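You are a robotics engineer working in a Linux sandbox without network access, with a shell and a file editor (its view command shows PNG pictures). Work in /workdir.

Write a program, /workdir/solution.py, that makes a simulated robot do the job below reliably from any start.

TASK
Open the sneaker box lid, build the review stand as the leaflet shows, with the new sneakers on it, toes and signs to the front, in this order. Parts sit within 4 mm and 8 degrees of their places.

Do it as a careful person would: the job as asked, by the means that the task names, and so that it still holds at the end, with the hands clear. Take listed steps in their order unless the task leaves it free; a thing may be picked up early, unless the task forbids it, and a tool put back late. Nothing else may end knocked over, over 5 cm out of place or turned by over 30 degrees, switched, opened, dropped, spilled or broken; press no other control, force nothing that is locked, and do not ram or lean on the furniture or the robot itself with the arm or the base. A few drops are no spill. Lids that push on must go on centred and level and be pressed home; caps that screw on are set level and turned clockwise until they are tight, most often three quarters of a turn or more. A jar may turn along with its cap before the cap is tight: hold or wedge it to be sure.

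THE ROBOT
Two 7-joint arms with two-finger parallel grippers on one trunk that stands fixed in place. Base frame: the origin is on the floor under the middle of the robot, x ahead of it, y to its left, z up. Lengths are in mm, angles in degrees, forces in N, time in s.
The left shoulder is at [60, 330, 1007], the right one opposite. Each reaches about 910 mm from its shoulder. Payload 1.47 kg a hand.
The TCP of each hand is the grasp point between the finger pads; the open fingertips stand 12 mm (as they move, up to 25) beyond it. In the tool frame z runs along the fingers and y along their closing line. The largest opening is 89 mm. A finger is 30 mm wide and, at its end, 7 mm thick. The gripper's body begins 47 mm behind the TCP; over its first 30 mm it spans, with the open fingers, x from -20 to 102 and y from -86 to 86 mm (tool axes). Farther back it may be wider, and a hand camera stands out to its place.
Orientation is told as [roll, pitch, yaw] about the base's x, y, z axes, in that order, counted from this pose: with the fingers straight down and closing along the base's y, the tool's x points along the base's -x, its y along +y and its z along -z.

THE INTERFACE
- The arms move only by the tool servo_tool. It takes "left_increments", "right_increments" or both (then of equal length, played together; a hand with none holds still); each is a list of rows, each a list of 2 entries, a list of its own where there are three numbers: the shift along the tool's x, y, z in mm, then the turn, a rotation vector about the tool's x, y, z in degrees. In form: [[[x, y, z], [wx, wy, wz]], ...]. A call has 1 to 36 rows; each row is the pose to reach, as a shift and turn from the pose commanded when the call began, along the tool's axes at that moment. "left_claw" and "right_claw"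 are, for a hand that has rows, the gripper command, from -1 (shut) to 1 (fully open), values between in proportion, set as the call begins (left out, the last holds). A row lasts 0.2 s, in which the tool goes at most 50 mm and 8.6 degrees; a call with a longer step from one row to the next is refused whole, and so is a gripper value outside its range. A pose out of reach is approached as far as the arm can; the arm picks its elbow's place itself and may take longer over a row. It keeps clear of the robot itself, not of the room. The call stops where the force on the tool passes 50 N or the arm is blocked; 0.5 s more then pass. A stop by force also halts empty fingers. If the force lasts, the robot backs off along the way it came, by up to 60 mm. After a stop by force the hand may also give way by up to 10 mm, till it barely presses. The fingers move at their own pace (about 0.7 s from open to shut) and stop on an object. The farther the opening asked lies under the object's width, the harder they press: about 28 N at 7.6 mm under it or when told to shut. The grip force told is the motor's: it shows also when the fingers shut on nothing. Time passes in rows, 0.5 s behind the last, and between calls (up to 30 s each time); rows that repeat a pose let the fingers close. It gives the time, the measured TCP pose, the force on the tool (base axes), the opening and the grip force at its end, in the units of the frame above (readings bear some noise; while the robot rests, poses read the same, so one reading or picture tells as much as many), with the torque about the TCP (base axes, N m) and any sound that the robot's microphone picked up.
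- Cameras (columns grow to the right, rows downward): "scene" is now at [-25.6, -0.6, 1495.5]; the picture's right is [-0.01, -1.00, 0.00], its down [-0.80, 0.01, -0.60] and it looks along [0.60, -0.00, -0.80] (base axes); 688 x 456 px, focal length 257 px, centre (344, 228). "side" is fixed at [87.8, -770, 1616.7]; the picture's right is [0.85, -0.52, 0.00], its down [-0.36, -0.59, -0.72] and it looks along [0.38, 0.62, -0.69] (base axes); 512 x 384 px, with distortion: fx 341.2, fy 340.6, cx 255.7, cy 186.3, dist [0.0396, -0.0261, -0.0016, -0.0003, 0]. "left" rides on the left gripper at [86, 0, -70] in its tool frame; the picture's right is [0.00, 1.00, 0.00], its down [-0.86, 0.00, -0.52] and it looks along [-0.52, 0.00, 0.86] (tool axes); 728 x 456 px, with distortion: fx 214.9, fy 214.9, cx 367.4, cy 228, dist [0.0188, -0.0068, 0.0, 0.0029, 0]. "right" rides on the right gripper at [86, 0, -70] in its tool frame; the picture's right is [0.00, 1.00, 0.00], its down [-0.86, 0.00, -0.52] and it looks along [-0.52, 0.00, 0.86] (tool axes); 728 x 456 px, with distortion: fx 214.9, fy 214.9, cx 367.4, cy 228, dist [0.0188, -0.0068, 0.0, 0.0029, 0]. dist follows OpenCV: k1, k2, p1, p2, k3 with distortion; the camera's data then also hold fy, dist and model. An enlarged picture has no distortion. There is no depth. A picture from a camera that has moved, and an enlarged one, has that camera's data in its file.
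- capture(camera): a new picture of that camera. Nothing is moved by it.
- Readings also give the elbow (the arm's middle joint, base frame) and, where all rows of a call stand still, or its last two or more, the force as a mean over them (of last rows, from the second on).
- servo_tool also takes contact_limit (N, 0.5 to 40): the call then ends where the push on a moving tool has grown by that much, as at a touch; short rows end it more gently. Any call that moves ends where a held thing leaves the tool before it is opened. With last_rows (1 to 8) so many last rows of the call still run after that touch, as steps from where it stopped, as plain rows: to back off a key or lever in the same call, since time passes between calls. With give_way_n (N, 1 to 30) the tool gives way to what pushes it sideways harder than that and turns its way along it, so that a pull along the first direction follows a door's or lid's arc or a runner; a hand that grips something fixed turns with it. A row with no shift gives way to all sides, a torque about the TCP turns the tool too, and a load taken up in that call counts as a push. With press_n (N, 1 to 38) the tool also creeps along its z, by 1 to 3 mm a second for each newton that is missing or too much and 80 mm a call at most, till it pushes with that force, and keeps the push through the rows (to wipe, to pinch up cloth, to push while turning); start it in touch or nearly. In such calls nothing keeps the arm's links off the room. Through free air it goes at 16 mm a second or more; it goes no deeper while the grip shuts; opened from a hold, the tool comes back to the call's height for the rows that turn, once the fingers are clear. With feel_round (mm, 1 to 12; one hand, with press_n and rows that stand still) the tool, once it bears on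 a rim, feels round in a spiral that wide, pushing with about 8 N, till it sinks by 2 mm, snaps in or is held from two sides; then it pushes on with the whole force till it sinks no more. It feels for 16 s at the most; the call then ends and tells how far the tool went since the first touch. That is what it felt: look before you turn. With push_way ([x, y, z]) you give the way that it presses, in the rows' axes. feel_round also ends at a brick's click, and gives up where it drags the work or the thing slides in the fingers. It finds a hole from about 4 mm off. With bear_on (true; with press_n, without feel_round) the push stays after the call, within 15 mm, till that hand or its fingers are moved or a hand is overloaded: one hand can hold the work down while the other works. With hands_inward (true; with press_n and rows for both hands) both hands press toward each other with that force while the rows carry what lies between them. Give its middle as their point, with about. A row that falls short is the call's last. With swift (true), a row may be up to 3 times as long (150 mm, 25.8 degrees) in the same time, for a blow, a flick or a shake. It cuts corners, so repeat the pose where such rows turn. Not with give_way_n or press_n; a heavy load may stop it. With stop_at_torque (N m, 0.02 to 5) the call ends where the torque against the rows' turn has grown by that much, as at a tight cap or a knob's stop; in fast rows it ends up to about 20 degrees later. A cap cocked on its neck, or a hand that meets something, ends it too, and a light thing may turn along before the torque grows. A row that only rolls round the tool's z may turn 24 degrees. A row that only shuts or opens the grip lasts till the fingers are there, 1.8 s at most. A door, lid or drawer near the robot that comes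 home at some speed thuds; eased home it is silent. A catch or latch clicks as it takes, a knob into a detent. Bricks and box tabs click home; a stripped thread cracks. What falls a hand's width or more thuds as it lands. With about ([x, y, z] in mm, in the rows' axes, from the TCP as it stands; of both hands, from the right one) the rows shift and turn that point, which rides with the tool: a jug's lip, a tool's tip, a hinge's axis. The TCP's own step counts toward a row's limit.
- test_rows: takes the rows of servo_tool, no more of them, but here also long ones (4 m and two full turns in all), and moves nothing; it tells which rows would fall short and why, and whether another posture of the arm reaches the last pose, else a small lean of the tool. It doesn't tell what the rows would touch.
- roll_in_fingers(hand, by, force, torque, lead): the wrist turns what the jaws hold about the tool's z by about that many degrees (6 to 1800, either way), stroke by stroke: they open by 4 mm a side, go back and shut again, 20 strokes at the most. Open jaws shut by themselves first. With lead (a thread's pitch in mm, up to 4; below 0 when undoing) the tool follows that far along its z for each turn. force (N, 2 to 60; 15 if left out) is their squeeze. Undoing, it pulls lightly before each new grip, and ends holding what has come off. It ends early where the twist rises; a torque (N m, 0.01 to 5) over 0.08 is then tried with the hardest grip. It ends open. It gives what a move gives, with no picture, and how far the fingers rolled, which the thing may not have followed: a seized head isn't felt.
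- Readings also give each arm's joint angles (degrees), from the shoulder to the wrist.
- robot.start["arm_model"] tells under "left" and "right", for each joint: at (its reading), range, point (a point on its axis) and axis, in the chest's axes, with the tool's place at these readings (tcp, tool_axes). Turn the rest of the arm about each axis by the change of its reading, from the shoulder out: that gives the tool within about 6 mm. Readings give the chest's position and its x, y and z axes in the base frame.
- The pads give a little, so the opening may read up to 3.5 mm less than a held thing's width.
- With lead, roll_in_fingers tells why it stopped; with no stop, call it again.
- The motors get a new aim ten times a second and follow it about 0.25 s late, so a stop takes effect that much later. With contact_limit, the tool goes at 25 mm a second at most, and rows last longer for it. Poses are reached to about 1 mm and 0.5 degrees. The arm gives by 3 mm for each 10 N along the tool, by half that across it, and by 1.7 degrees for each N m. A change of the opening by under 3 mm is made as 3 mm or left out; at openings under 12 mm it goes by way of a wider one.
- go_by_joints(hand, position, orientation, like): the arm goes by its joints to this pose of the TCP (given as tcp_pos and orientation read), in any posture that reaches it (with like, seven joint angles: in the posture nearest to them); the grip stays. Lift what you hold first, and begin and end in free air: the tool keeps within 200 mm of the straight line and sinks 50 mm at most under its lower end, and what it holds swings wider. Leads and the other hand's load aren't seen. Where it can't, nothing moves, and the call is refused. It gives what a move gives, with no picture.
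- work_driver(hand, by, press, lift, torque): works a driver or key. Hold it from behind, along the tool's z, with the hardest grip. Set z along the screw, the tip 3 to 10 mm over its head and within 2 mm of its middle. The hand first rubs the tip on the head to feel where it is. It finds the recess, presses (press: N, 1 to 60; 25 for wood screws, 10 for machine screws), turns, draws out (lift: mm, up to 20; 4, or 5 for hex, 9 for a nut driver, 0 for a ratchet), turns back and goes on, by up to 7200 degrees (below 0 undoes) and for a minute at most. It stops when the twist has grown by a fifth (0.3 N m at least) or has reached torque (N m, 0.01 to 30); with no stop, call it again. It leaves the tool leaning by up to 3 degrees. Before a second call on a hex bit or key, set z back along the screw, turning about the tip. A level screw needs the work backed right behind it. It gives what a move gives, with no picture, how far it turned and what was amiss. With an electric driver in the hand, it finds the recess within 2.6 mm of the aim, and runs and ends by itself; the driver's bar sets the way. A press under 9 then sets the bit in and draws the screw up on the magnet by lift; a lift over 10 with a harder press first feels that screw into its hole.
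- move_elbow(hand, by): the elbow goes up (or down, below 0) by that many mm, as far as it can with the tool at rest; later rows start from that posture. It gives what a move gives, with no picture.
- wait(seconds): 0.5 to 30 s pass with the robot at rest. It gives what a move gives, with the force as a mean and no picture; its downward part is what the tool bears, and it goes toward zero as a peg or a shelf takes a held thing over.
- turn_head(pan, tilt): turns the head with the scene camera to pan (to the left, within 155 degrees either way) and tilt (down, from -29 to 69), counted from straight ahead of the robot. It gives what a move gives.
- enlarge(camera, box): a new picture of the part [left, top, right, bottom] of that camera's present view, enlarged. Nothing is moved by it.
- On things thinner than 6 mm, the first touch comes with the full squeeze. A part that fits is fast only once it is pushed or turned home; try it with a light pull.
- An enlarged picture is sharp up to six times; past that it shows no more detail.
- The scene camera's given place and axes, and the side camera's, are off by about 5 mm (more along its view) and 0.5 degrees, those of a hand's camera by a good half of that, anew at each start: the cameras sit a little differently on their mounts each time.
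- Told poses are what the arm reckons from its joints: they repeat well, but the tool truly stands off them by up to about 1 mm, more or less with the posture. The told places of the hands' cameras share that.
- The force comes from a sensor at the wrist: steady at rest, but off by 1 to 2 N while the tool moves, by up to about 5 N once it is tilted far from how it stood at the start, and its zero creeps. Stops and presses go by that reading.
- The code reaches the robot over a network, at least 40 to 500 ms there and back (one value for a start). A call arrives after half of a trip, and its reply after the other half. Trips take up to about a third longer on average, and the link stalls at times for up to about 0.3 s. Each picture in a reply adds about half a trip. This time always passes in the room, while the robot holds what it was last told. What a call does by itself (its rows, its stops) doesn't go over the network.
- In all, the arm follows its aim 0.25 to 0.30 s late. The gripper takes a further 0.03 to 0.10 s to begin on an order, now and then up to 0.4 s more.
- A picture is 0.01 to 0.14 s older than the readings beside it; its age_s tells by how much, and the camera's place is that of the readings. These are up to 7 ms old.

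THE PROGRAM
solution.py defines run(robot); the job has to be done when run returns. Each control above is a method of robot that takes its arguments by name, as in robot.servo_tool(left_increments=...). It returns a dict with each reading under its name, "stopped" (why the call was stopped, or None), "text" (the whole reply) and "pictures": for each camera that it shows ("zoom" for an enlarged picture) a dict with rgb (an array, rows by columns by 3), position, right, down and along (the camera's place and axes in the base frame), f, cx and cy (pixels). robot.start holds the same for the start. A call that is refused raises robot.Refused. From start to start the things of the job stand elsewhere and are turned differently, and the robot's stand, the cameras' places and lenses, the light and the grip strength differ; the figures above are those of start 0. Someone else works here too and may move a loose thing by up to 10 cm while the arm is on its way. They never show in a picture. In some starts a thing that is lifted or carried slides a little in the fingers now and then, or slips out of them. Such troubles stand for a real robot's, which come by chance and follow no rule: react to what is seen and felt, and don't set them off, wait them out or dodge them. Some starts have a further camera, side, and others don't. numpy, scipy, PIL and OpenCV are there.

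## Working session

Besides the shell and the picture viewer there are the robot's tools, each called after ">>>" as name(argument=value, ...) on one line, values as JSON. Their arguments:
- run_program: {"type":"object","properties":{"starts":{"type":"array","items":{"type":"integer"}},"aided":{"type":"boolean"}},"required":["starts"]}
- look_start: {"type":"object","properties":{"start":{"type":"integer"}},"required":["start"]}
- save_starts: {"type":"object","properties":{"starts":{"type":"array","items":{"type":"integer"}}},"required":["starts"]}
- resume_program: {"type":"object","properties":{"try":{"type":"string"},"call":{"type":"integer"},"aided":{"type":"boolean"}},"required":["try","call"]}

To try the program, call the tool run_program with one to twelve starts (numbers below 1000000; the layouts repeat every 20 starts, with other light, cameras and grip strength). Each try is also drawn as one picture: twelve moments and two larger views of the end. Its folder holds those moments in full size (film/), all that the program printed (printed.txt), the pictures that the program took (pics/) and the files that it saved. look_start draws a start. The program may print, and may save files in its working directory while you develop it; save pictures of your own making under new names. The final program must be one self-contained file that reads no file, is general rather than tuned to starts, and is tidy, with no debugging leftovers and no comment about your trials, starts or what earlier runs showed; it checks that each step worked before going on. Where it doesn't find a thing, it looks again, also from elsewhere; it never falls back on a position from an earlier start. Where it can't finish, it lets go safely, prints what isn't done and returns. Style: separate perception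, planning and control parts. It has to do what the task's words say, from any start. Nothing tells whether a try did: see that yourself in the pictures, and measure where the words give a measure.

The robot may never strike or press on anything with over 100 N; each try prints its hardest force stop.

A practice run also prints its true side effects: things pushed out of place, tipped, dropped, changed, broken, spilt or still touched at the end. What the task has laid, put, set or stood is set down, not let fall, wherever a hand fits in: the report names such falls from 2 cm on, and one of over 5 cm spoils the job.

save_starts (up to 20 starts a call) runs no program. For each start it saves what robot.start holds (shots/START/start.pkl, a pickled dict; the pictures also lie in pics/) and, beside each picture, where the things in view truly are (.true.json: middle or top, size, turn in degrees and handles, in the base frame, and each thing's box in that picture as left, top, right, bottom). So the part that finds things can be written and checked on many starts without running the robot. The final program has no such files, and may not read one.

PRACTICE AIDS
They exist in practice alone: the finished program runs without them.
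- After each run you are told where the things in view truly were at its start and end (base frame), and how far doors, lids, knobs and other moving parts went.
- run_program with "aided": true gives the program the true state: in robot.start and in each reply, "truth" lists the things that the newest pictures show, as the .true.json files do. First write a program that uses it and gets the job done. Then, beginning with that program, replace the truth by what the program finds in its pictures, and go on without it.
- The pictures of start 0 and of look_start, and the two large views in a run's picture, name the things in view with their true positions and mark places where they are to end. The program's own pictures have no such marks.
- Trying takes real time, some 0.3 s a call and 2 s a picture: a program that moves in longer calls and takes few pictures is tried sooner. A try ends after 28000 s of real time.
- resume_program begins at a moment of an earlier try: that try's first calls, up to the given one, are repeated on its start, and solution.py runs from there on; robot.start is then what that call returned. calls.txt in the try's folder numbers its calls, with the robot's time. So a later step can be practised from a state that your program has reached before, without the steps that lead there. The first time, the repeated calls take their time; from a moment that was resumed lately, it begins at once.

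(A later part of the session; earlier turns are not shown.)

```bash
cd /workdir && cat src/f_planning.py src/g_control.py
```

```text
# ======================================================================================
# Planning: reach, clearance, grasps and routes
# ======================================================================================

SIDES = ("right", "left")
DOWN = np.diag([1.0, -1.0, -1.0])


def hand_axes(yaw, tilt=0.0):
    """The camera's side points toward yaw, and the fingers lean that way by tilt."""
    return rz(yaw) @ ry(-tilt) @ DOWN


def backed_off(tool, distance):
    """The tool's pose after it has gone up this far, square to the line along which it shuts."""
    return shifted(tool, distance * unit(EZ - tool[2, 1] * tool[:3, 1]))


class Arm:
    """The kinematics of one arm, for many poses at once."""

    RADIUS, WRIST = 54, 247

    def __init__(self, model, chest):
        self.zero, self.limits = np.array(model["at"]), np.array(model["range"])
        self.points = apply(chest, model["point"])
        self.axes = unit(np.array(model["axis"]) @ chest[:3, :3].T)
        self.tool = chest @ pose(model["tcp"], np.transpose(model["tool_axes"]))
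        self.shoulder = self.points[0]

    def chain(self, joints):
        """The joints' points and axes and the tool's pose."""
        angles = np.radians(joints - self.zero)[:, :, None, None]
        frames = np.tile(np.eye(4), (len(joints), 1, 1))
        points, axes = [], []
        for k, (point, axis) in enumerate(zip(self.points, self.axes)):
            points.append(frames[:, :3, :3] @ point + frames[:, :3, 3])
            axes.append(frames[:, :3, :3] @ axis)
            cross = np.cross(np.eye(3), axis)
            rotation = np.eye(3) + np.sin(angles[:, k]) * cross + (1 - np.cos(angles[:, k])) * (cross @ cross)
            frames[:, :3, 3] += (frames[:, :3, :3] @ (point - rotation @ point)[..., None])[..., 0]
            frames[:, :3, :3] = frames[:, :3, :3] @ rotation
        return np.stack(points, 1), np.stack(axes, 1), frames @ self.tool

    def shape(self, joints):
        """Blocks around the limbs."""
        points, cube = self.chain(joints[None])[0][0, [0, 2, 3, 5, 6]], grid(*[(-self.RADIUS, self.RADIUS)] * 3)
        return Shape([Solid(np.vstack([start + cube, end + cube])) for start, end in zip(points, points[1:])], lines=[])

    def bearing(self, position):
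        offset = position - self.shoulder
        return np.degrees(np.arctan2(offset[..., 1], offset[..., 0]))

    def solve(self, tools):
        """Joint angles with the elbow up, and the strain of each posture (infinite where out of reach)."""
        tools = np.asarray(tools)
        joints = np.tile([0.0, 15, 0, 90, 0, 60, 0], (len(tools), 1))
        joints[:, 0] = self.bearing(tools[:, :3, 3] - self.WRIST * tools[:, :3, 2]) * self.axes[0, 2]
        _, axes, reached = self.chain(joints)
        rest = reached[:, :3, :3].transpose(0, 2, 1) @ tools[:, :3, :3]
        roll = np.arctan2(rest[:, 1, 0] - rest[:, 0, 1], rest[:, 0, 0] + rest[:, 1, 1])
        joints[:, 6] = np.degrees(roll) * np.sum(axes[:, 6] * reached[:, :3, 2], axis=1)
        for _ in range(24):
            points, axes, reached = self.chain(joints)
            twist = Rotation.from_matrix(tools[:, :3, :3] @ reached[:, :3, :3].transpose(0, 2, 1)).as_rotvec()
            error = np.c_[(tools[:, :3, 3] - reached[:, :3, 3]) / 300, twist]
            slopes = np.concatenate([np.cross(axes, reached[:, None, :3, 3] - points) / 300, axes], 2)
            wish = -np.radians(joints) * [0, 0, 0.5, 0, 0.08, 0, 0]
            error_left = error - (wish[:, None] @ slopes)[:, 0]
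            matrix = slopes.transpose(0, 2, 1) @ slopes + 0.001 * np.eye(6)
            step = wish + (slopes @ np.linalg.solve(matrix, error_left[..., None]))[..., 0]
            joints += np.degrees(step / np.maximum(np.abs(step).max(1, keepdims=True) / 0.35, 1))
            joints[:, 3] = np.maximum(joints[:, 3], 30)
        joints[:, 6] = wrap(joints[:, 6])
        room = np.minimum(joints - self.limits[:, 0], self.limits[:, 1] - joints).min(1)
        strain = (np.maximum(65 - joints[:, 3], 0) * 0.8 + np.maximum(45 - room, 0) * 0.6
                  + np.maximum(25 - joints[:, 5], 0) * 0.4)
        fine = (np.abs(error).max(1) < 0.006) & (room > 14) & (joints[:, 3] > 38)
        return joints, np.where(fine, strain, np.inf)

    def strain_among(self, tools, things):
        """As solve, but a posture whose forearm comes near a thing counts as out of reach."""
        joints, strain = self.solve(tools)
        points = self.chain(joints)[0]
        forearm = np.stack([points[:, 5] + share * (points[:, 3] - points[:, 5]) for share in (0, 0.2, 0.4)], 1)
        room = distances(forearm.reshape(-1, 3), things, self.RADIUS + 20).reshape(-1, 3).min(1) - self.RADIUS
        return joints, np.where(room > 6, strain + 20 - room, np.inf)


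class Grasp:
    """The tool's pose in a part's frame, with the part's width and the opening to come and go with."""

    def __init__(self, tool, width, dislike=0.0, play=18):
        self.tool, self.width, self.dislike = tool, width, dislike
        self.opening = min(round(width) + play, 88)


def pinched_area(kind, tool, width):
    """How much of the part lies between the pads, in square millimetres."""
    pad = grid(np.arange(-14, 15, 2), [0], fingertip(width) - np.arange(1, 30, 2))
    return 4 * np.sum(kind.shape.distance(apply(tool, pad)) < 0)


@functools.cache
def grasps_of(kind):
    """All grasps of a kind of part, with shallower ones for when it lies on its side."""
    grasps, lying = [], [rest @ twin for rest in kind.rests[1:] for twin in kind.twins]
    lying = [rest for k, rest in enumerate(lying) if not any(np.allclose(rest[2], other[2]) for other in lying[:k])]
    for grip in kind.grips:
        angles = range(0, 360, 15) if grip.way_in is None else [grip.way_in]
        for angle, side, depth in itertools.product(angles, (1, -1), grip.depths):
            approach = turn(angle * grip.axis) @ unit(grip.axis[2] * grip.axis - EZ)
            axes = np.c_[np.cross(side * grip.axis, approach), side * grip.axis, approach]
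            tool = pose(grip.point - (fingertip(grip.width) - depth) * approach, axes)
            grasp = Grasp(tool, grip.width, grip.dislike + 0.6 * (max(grip.depths) - depth))
            points = apply(tool, hand_points(grasp.opening))
            if grip.way_in is not None or kind.shape.distance(points).min() > 3:
                grasps.append(grasp)
                for rest in lying if depth == min(grip.depths) else ():
                    lift = 3.5 - apply(rest, points)[:, 2].min()
                    shallow = shifted(tool, lift * rest[2, :3])
                    area = pinched_area(kind, shallow, grip.width) if lift > 0 and approach @ rest[2, :3] < -0.6 else 0
                    if area > 40:
                        grasps.append(Grasp(shallow, grip.width, grip.dislike + 1500 / area, play=10))
    return grasps


Move = collections.namedtuple("Move", "cost thing side grasp place")


def cheapest(moves):
    return min(filter(None, moves), key=lambda move: move.cost, default=None)


class Planner:
    """Chooses grasps, places, viewpoints and routes among the things that the world holds."""

    STEEPEST, MARGINS = 76, (2.5, 0.5, -2.0)

    def __init__(self, arms, world):
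        self.arms, self.world = arms, world
        self.banned, self.margin = set(), self.MARGINS[0]

    def reach_costs(self, side, tools, things):
        """The cost of working at each pose and a little above it."""
        tools, arm = np.array(tools).reshape(-1, 4, 4), self.arms[side]
        tilts = np.degrees(np.arccos(np.clip(-tools[:, 2, 2], -1, 1)))
        wrists = tools[:, :3, 3] - arm.WRIST * tools[:, :3, 2]
        chosen = np.flatnonzero((tilts < self.STEEPEST) & (np.linalg.norm(wrists - arm.shoulder, axis=1) < 725))
        costs = np.full(len(tools), np.inf)
        if len(chosen):
            above = tools[chosen] + pose(55 * EZ) - np.eye(4)
            strain = arm.strain_among(np.vstack([tools[chosen], above]), things)[1]
            costs[chosen] = strain.reshape(2, -1).max(0) + 0.25 * tilts[chosen]
        return costs

    def crowding(self, grasp, frame, things):
        """The cost of the hand's nearness to things as it comes down on a part in this pose, shuts and opens."""
        tool = frame @ grasp.tool
        points = np.vstack([swept(hand_points(grasp.opening), [backed_off(tool, z) for z in (0, 20, 45)]),
                            apply(tool, hand_points(round(grasp.width)))])
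        room = clearance(points, things, 10)
        return np.inf if room < self.margin else 0.4 * (10 - room) ** 2

    def picks(self, thing, things):
        """The ways to take a part as it stands, as moves without a place."""
        crowding, moves = functools.cache(lambda grasp: self.crowding(grasp, thing.frame, things)), []
        for side in SIDES:
            grasps = [grasp for grasp in grasps_of(thing.kind) if (side, grasp) not in self.banned]
            costs = self.reach_costs(side, [thing.frame @ grasp.tool for grasp in grasps], things)
            moves += [Move(cost + grasp.dislike + crowding(grasp), thing, side, grasp, None)
                      for cost, grasp in zip(costs, grasps) if cost < np.inf and crowding(grasp) < np.inf]
        return moves

    def transfer(self, picks, places, things):
        """The best move that begins with one of the picks and ends at one of the places."""
        options = []
        for side in SIDES:
            moves = [pick._replace(place=place @ twin) for pick in picks if pick.side == side
                     for place in places for twin in pick.thing.kind.twins]
            costs = self.reach_costs(side, [move.place @ move.grasp.tool for move in moves], things)
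            options += [move._replace(cost=move.cost + cost) for move, cost in zip(moves, costs) if cost < np.inf]
        best, least = None, np.inf
        for move in sorted(options, key=lambda option: option.cost):
            if move.cost < least:
                cost = move.cost + self.crowding(move.grasp, move.place, things)
                if cost < least:
                    best, least = move._replace(cost=cost), cost
        return best

    def stages(self, kind, things):
        """Free places where a part can wait: for each roomy spot and each way of resting, its poses there."""
        mat, base = (self.world.of(floor)[0].frame for floor in (MAT, BASE))
        standing = [thing for thing in things if thing.kind not in (TABLE, MAT, BASE)]
        if kind in (MAST, LONG_POST, SHORT_POST):
            parts = [thing for thing in standing if thing.kind is not RACK]
            holes = [mat @ pose((*hole, 0)) for hole in RACK_HOLES]
            yield [hole for hole in holes if clearance(apply(hole, kind.skin), parts) > 8]
        spots = np.vstack([apply(mat, grid(range(-130, 131, 20), range(-590, 200, 20), [0])), apply(base, [(32, 0, 0)])])
        spots = self.world.floor(spots[:, :2])
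        to_rims = np.linalg.norm(spots[:, None, :2] - apply(base, BASE.shape.points)[:, :2], axis=2).min(1)
        merits = (np.minimum(distances(spots + 15 * EZ, standing, 90), to_rims + 15)
                  - 0.08 * np.abs(np.linalg.norm(spots - self.arms["right"].shoulder, axis=1) - 560))
        for _ in range(5):
            spot = spots[merits.argmax()]
            merits[np.linalg.norm(spots - spot, axis=1) < 70] = -np.inf
            for rest in kind.steady:
                frames = [pose(spot, rz(angle)) @ rest for angle in range(0, 360, 30)]
                yield [frame for frame in frames
                       if self.world.bears(kind, frame) and clearance(apply(frame, kind.skin), standing) > 10]

    def set_aside(self, picks, things):
        """A move to any place where the part can wait."""
        stages = self.stages(picks[0].thing.kind, things) if picks else []
        return next(filter(None, (self.transfer(picks, frames, things) for frames in stages)), None)

    def regrasp(self, picks, place, things):
        """A move to a stage from which another grasp gets the part to the place, or which at least rights it a little."""
        if not picks or not self.picks(Thing(picks[0].thing.kind, place), things):
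            return None
        thing, righting = picks[0].thing, []
        for frames in self.stages(thing.kind, things):
            firsts = sorted(filter(None, (self.transfer(picks, [frame], things) for frame in frames)), key=lambda move: move.cost)
            seconds = (self.transfer(self.picks(Thing(thing.kind, move.place), things), [place], things) for move in firsts)
            pairs = (first._replace(cost=first.cost + second.cost) for first, second in zip(firsts, seconds) if second)
            best = cheapest(itertools.islice(pairs, 4))
            if best:
                return best
            righting += [move for move in firsts if lean(move.place) < lean(thing.frame) - 40]
        return cheapest(righting)

    def unblock(self, thing, loose):
        """A move that takes a neighbour out of the hand's way to the part."""
        neighbours = [other for other in loose if other is not thing]
        options = []
        for pick in self.picks(thing, self.world.others(*loose)):
            blockers = [other for other in neighbours if self.crowding(pick.grasp, thing.frame, [other]) == np.inf]
            options.append((pick.cost + 30 * len(blockers), pick, blockers))
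        for _, pick, blockers in sorted((option for option in options if option[2]), key=lambda option: option[0])[:6]:
            room = Thing(Kind("room for the hand", hand_shape(pick.grasp.opening)), thing.frame @ pick.grasp.tool)
            moves = [self.set_aside(self.picks(other, self.world.others(other)), self.world.others(other) + [room])
                     for other in blockers]
            if any(moves):
                return cheapest(moves)
        return None

    def next_move(self, choices, place, loose):
        """The first move toward getting one of the parts to the place, and whether it gets it there."""
        for self.margin in self.MARGINS:
            starts = [(self.picks(thing, self.world.others(thing)), self.world.others(thing)) for thing in choices]
            direct = cheapest(self.transfer(picks, [place], things) for picks, things in starts)
            move = (direct or cheapest(self.regrasp(picks, place, things) for picks, things in starts)
                    or cheapest(self.unblock(thing, loose) for thing in choices))
            if move:
                return move, move is direct
        return None, False

    def lid_stroke(self, box):
        """The side, and the poses in which one finger hooks under the lid's rim and leads it over the hinge."""
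        def tool(angle, out, up, along_hinge, slant):
            axes = rx(55 - 0.8 * max(0, angle - 40)) @ DOWN @ ry(slant)
            tip = HINGE + along_hinge * EX + rx(-angle) @ [0, -out, up]
            return box.frame @ pose(tip - axes @ [-14 * np.sign(slant), LID_GAP / 2, fingertip(LID_GAP)], axes)

        stations = [(0, 250, -46), (0, 213.5, -46), (0, 215, 9)] + [(angle, 208, -46) for angle in range(15, 161, 5)]
        options = []
        for side, along_hinge, slant in itertools.product(SIDES, (-40, -70, -100), (0, 12, 24)):
            path = [tool(*station, along_hinge, slant) for station in stations]
            strain = self.arms[side].strain_among(path + [raised(path[0], 80)], self.world.others(box))[1].max()
            room = clearance(swept(hand_points(LID_GAP), path[:3]), self.world.others(box), 10)
            options.append((strain + 0.6 * slant - 0.1 * along_hinge + 5 * (10 - room), side, path))
        return min(options, key=lambda option: option[0])[1:]

    def base_way(self, base):
        """Poses through which the base comes to face the front within easy reach; none if it stands so."""
        board, things = self.world.of(MAT)[0].frame, [thing for thing in self.world.others(base, *base.riders) if thing.kind not in (TABLE, MAT)]
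        farthest, askew = max(565, board[0, 3] - 45), wrap(heading(base.frame) - heading(board))
        if abs(askew) < 10 and base.frame[0, 3] < farthest + 12:
            return []
        outline, options = along(rounded(130, 120, 12, 12), 15)[0], []
        turns = [angle for angle in (-askew, 360 * np.sign(askew) - askew) if abs(angle) < 200]
        for spot, angle in itertools.product(grid(board[0, 3] + np.arange(-50, 41, 10), base.frame[1, 3] + np.arange(-70, 71, 10)), turns):
            there = pose((*spot, base.frame[2, 3]), base.frame[:3, :3])
            spins = [turned(there, rz(part), there[:3, 3]) for part in np.linspace(0, angle, int(abs(angle) / 10) + 2)]
            corners = [base.frame] + spins + [shifted(spins[-1], min(farthest - spot[0], 0) * EX)]
            room = clearance(swept(outline, corners), things, 16)
            length = np.linalg.norm(spot - base.frame[:2, 3]) + max(spot[0] - farthest, 0)
            options.append((0.1 * length + 0.02 * abs(angle) + 0.2 * (16 - room) ** 2, corners))
        return evenly(min(options, key=lambda option: option[0])[1], 4, 2)

    def base_stroke(self, base, handle, way):
        """The pick of the handle, a part in the base, that leads the base farthest, and how many poses it gets through."""
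        things, seat, options = self.world.others(handle, base), inverse(base.frame) @ handle.frame, []
        stations = list(range(0, len(way) - 1, 5)) + [len(way) - 1]
        for pick in self.picks(handle, self.world.others(handle)):
            if pick.grasp.width < 10 and pick.grasp.dislike == 0:
                tools = [way[k] @ seat @ pick.grasp.tool for k in stations]
                joints, strain = self.arms[pick.side].strain_among(tools, things)
                fine = ((strain < 30) & (np.abs(np.diff(joints[:, 6], prepend=joints[0, 6])) < 60)
                        & [clearance(apply(tool, hand_points(pick.grasp.opening)), things) > 2 for tool in tools])
                count = np.cumprod(fine).sum()
                if count > 1:
                    options.append((0.3 * (pick.cost + strain[:count].max()) - stations[count - 1], pick, stations[count - 1] + 1))
        return min(options, key=lambda option: option[0], default=(0, None, 0))[1:]

    def viewpoint(self, side, target, distance, twist, tilt, points):
        """A free pose, near the wished twist and tilt, from which the hand's camera looks at the target."""
        arm, options = self.arms[side], grid((distance, distance + 50, distance + 100), range(-90, 91, 15), range(0, 56, 5))
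        axes = [hand_axes(arm.bearing(target), option[2]) @ rz(option[1]) for option in options]
        tools = [pose(target - one @ (CAMERA + option[0] * SIGHT), one) for option, one in zip(options, axes)]
        costs = arm.strain_among(tools, self.world.things)[1] + np.abs(options - (distance, twist, tilt)) @ (0.15, 0.3, 0.5)
        return next((tools[k] for k in np.argsort(costs) if costs[k] < np.inf
                     and clearance(apply(tools[k], points), self.world.things, 31) > 30), None)

    def leg(self, side, start, goal, step):
        """Poses on a straight line; the hand rolls the way that its last joint can follow."""
        ends, arm = [], self.arms[side]
        for frame in (start, goal):
            axes = frame[:3, :3] @ DOWN
            yaw = np.degrees(np.arctan2(axes[1, 0] - axes[0, 1], axes[0, 0] + axes[1, 1]))
            bearing = arm.bearing(frame[:3, 3] - arm.WRIST * frame[:3, 2])
            ends.append(np.r_[frame[:3, 3], bearing + wrap(yaw - bearing), turn_vector(rz(-yaw) @ axes)])
        change = ends[1] - ends[0]
        if apart(start, goal)[1] < 20:
            change[3] = wrap(change[3])
        count = int(max(np.linalg.norm(change[:3]) / step, np.linalg.norm(change[3:]) / 7.5)) + 1
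        values = ends[0] + np.outer(np.arange(1, count + 1) / count, change)
        return [pose(value[:3], rz(value[3]) @ turn(value[4:]) @ DOWN) for value in values]

    def route(self, side, start, goal, points, step=40.0):
        """Poses from start to goal that keep the points, given in the tool's frame, clear of all things."""
        things, arm = self.world.things, self.arms[side]
        tight = min(clearance(apply(frame, points), things, 18) for frame in (start, goal)) - 2
        inward = unit((arm.shoulder - (start[:3, 3] + goal[:3, 3]) / 2) * [1, 1, 0])
        for rise, pull in sorted(itertools.product(range(-150, 301, 30), (0, 90, 180)),
                                 key=lambda pair: abs(pair[0]) + 1.5 * pair[1]):
            level = max(start[2, 3], goal[2, 3]) + rise
            first, last = (raised(frame, max(level - frame[2, 3], 0)) for frame in (start, goal))
            across = self.leg(side, first, last, step)
            bulge = pull * np.sin(np.pi * np.arange(1, len(across) + 1) / len(across))
            across = [shifted(frame, amount * inward) for frame, amount in zip(across, bulge)]
            path = evenly([start, first] + across + [goal], step)
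            joints, strain = arm.strain_among(path, things)
            if np.isinf(strain[2:-1]).any() or np.abs(np.diff(joints[:, 6])).max(initial=0) > 90:
                continue
            needed = tight if np.all(np.array(apart(start, goal)) < 12) else 16
            if (clearance(swept(points, path), things, 18) > tight
                    and clearance(swept(points, evenly([first] + across, 20)), things, 18) > needed):
                return path
        return None


# ======================================================================================
# Control: the hands
# ======================================================================================

TOOL_AT_ZERO = np.diag([-1.0, 1.0, -1.0])


class Trouble(Exception):
    """A step did not go as it should."""


class Link:
    """The robot, with its newest readings."""

    def __init__(self, robot):
        self.robot, self.readings = robot, dict(robot.start)

    def call(self, name, **arguments):
        try:
            reply = getattr(self.robot, name)(**arguments)
        except self.robot.Refused as refusal:
            raise Trouble(f"the robot refused: {refusal}") from refusal
        self.readings.update({key: value for key, value in reply.items() if key != "pictures"})
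        return reply


class Hand:
    """One arm with its gripper. The load is the part that it holds, the hold that part's pose in the tool's frame."""

    def __init__(self, link, side):
        self.link, self.side = link, side
        chest = pose(link.readings["chest position"], np.transpose(link.readings["chest axes"]))
        self.arm = Arm(link.readings["arm_model"][side], chest)
        self.home = pose((400, np.copysign(400, self.arm.shoulder[1]), 1120), hand_axes(0))
        self.load = self.hold = self.grasp = None

    def reading(self, name):
        return np.array(self.link.readings[f"{self.side}_{name}"], float)

    @property
    def frame(self):
        axes = Rotation.from_euler("xyz", self.reading("orientation"), degrees=True).as_matrix()
        return pose(self.reading("tcp_pos"), axes @ TOOL_AT_ZERO)

    @property
    def gap(self):
        return float(np.clip(self.reading("finger_gap"), 0, FULL_GAP))

    def points(self, gap=None):
        """Points on the hand, as it is and at another opening, and on its load."""
        gaps = {round(self.gap), round(self.gap if gap is None else gap)}
        return np.vstack([hand_points(one) for one in gaps] + ([apply(self.hold, self.load.kind.skin)] if self.load else []))

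    def grips(self, width):
        return max(width - 4.5, 1.2) < self.gap < width + 4

    def rows(self, path):
        back, rows, last = inverse(self.frame), [], np.zeros(3)
        for frame in path:
            twist = turn_vector(back @ frame)
            last = min(twist, twist - 360 * unit(twist), key=lambda option: np.linalg.norm(option - last))
            rows.append([(back @ frame)[:3, 3].tolist(), last.tolist()])
        return {f"{self.side}_increments": rows}

    def play(self, path, gap=None, **options):
        """Runs through the poses; tells why the arm stopped, if it did."""
        if gap is not None:
            options[f"{self.side}_claw"] = float(np.clip(2 * gap / FULL_GAP - 1, -1, 1))
        while path:
            path = evenly([self.frame, path[0]], 49, 8.4) + path[1:]
            stopped = self.link.call("servo_tool", **self.rows(path[:36]), **options)["stopped"]
            if self.load and not self.grips(self.grasp.width):
                raise Trouble(f"the {self.load.kind.name} slipped out")
            if stopped:
                return stopped
            path = path[36:]
        return None

    def slide(self, goal, step=30.0, **options):
        return self.play(evenly([self.frame, goal], step) + [goal], **options)

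    def travel(self, path, gap=None):
        """Runs through free air and settles on the last pose."""
        stopped = self.play(path + path[-1:], gap)
        if not stopped and np.any(np.array(apart(self.frame, path[-1])) > (0.8, 0.5)):
            stopped = self.slide(path[-1])
        if stopped or np.any(np.array(apart(self.frame, path[-1])) > (4, 3)):
            raise Trouble(f"the {self.side} hand did not arrive: {stopped or 'out of reach'}")

    def can_follow(self, path):
        sparse = path[:-1][::len(path) // 35 + 1] + path[-1:]
        return not self.link.call("test_rows", **self.rows(sparse)).get(f"{self.side} hand would fall short")

    def unwind(self):
        """Goes home by the joints, into the plain posture there."""
        joints = self.arm.solve([self.home])[0][0]
        if np.abs(joints - self.reading("joint angles")).max() > 20:
            orientation = Rotation.from_matrix(self.home[:3, :3] @ TOOL_AT_ZERO).as_euler("xyz", degrees=True)
            self.link.call("go_by_joints", hand=self.side, position=self.home[:3, 3].tolist(),
                           orientation=orientation.tolist(), like=joints.tolist())

    def set_gap(self, gap):
        self.play([self.frame], gap)

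    def pinch(self, tool, width):
        """Comes down with open fingers and shuts them on a part."""
        self.travel(evenly([self.frame, backed_off(tool, 40)], 20))
        self.slide(tool, 5, contact_limit=5)
        if apart(self.frame, tool)[0] > 2.5:
            raise Trouble("the fingers met something on their way down")
        self.set_gap(0)
        if not self.grips(width):
            raise Trouble(f"the fingers shut to {self.gap:.0f} mm instead of {width:.0f}")

    def let_down(self, goal, depth):
        """Lowers the load until it stands, in a seat of this depth; tells whether it got there."""
        self.travel(evenly([self.frame, raised(goal, depth + 5)], 8))
        free, felt = self.reading("wrist_force"), False
        for _ in range(5):
            self.slide(raised(goal, -3), 2, contact_limit=6)
            height = self.frame[2, 3] - goal[2, 3]
            if height < 2.5:
                return True
            if height < depth - 3:
                goal = shifted(pose((*self.frame[:2, 3], goal[2, 3]), goal[:3, :3]), 0.2 * (self.reading("wrist_force") - free) * [1, 1, 0])
            elif felt or not depth:
                return False
            else:
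                felt = True
                self.play([self.frame] * 12, press_n=8, push_way=(-self.frame[2, :3]).tolist(), feel_round=5)
                goal = pose((*self.frame[:2, 3], goal[2, 3]), goal[:3, :3])
                if self.frame[2, 3] - goal[2, 3] < 2.5:
                    return True
        return height < depth / 2

    def let_go(self):
        """Opens the fingers; gives back the part, in the pose that it had in them."""
        thing, self.load = self.load, None
        thing.frame = self.frame @ self.hold
        self.set_gap(self.grasp.opening)
        return thing


class Body:
    """Both arms: one works while the other waits at its side."""

    def __init__(self, hands, planner):
        self.hands, self.planner, self.working = hands, planner, None

    def park(self, hand):
        path = self.planner.route(hand.side, hand.frame, hand.home, hand.points())
        if path and hand.can_follow(path):
            hand.travel(path)
        else:
            hand.slide(raised(hand.frame, max(1080 - hand.frame[2, 3], 0)))
        hand.unwind()
        self.working = None

    def go(self, side, goal, gap=None, onward=()):
        """Takes a hand to a pose, in a posture from which it can go on through the onward poses."""
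        hand = self.hands[side]
        if self.working not in (None, hand):
            self.park(self.working)
        for _ in range(2):
            path = self.planner.route(side, hand.frame, goal, hand.points(gap))
            if path and hand.can_follow(path + list(onward)):
                self.working = hand
                hand.travel(path, gap)
                return hand
            self.park(hand)
        raise Trouble(f"the {side} hand finds no way")
```

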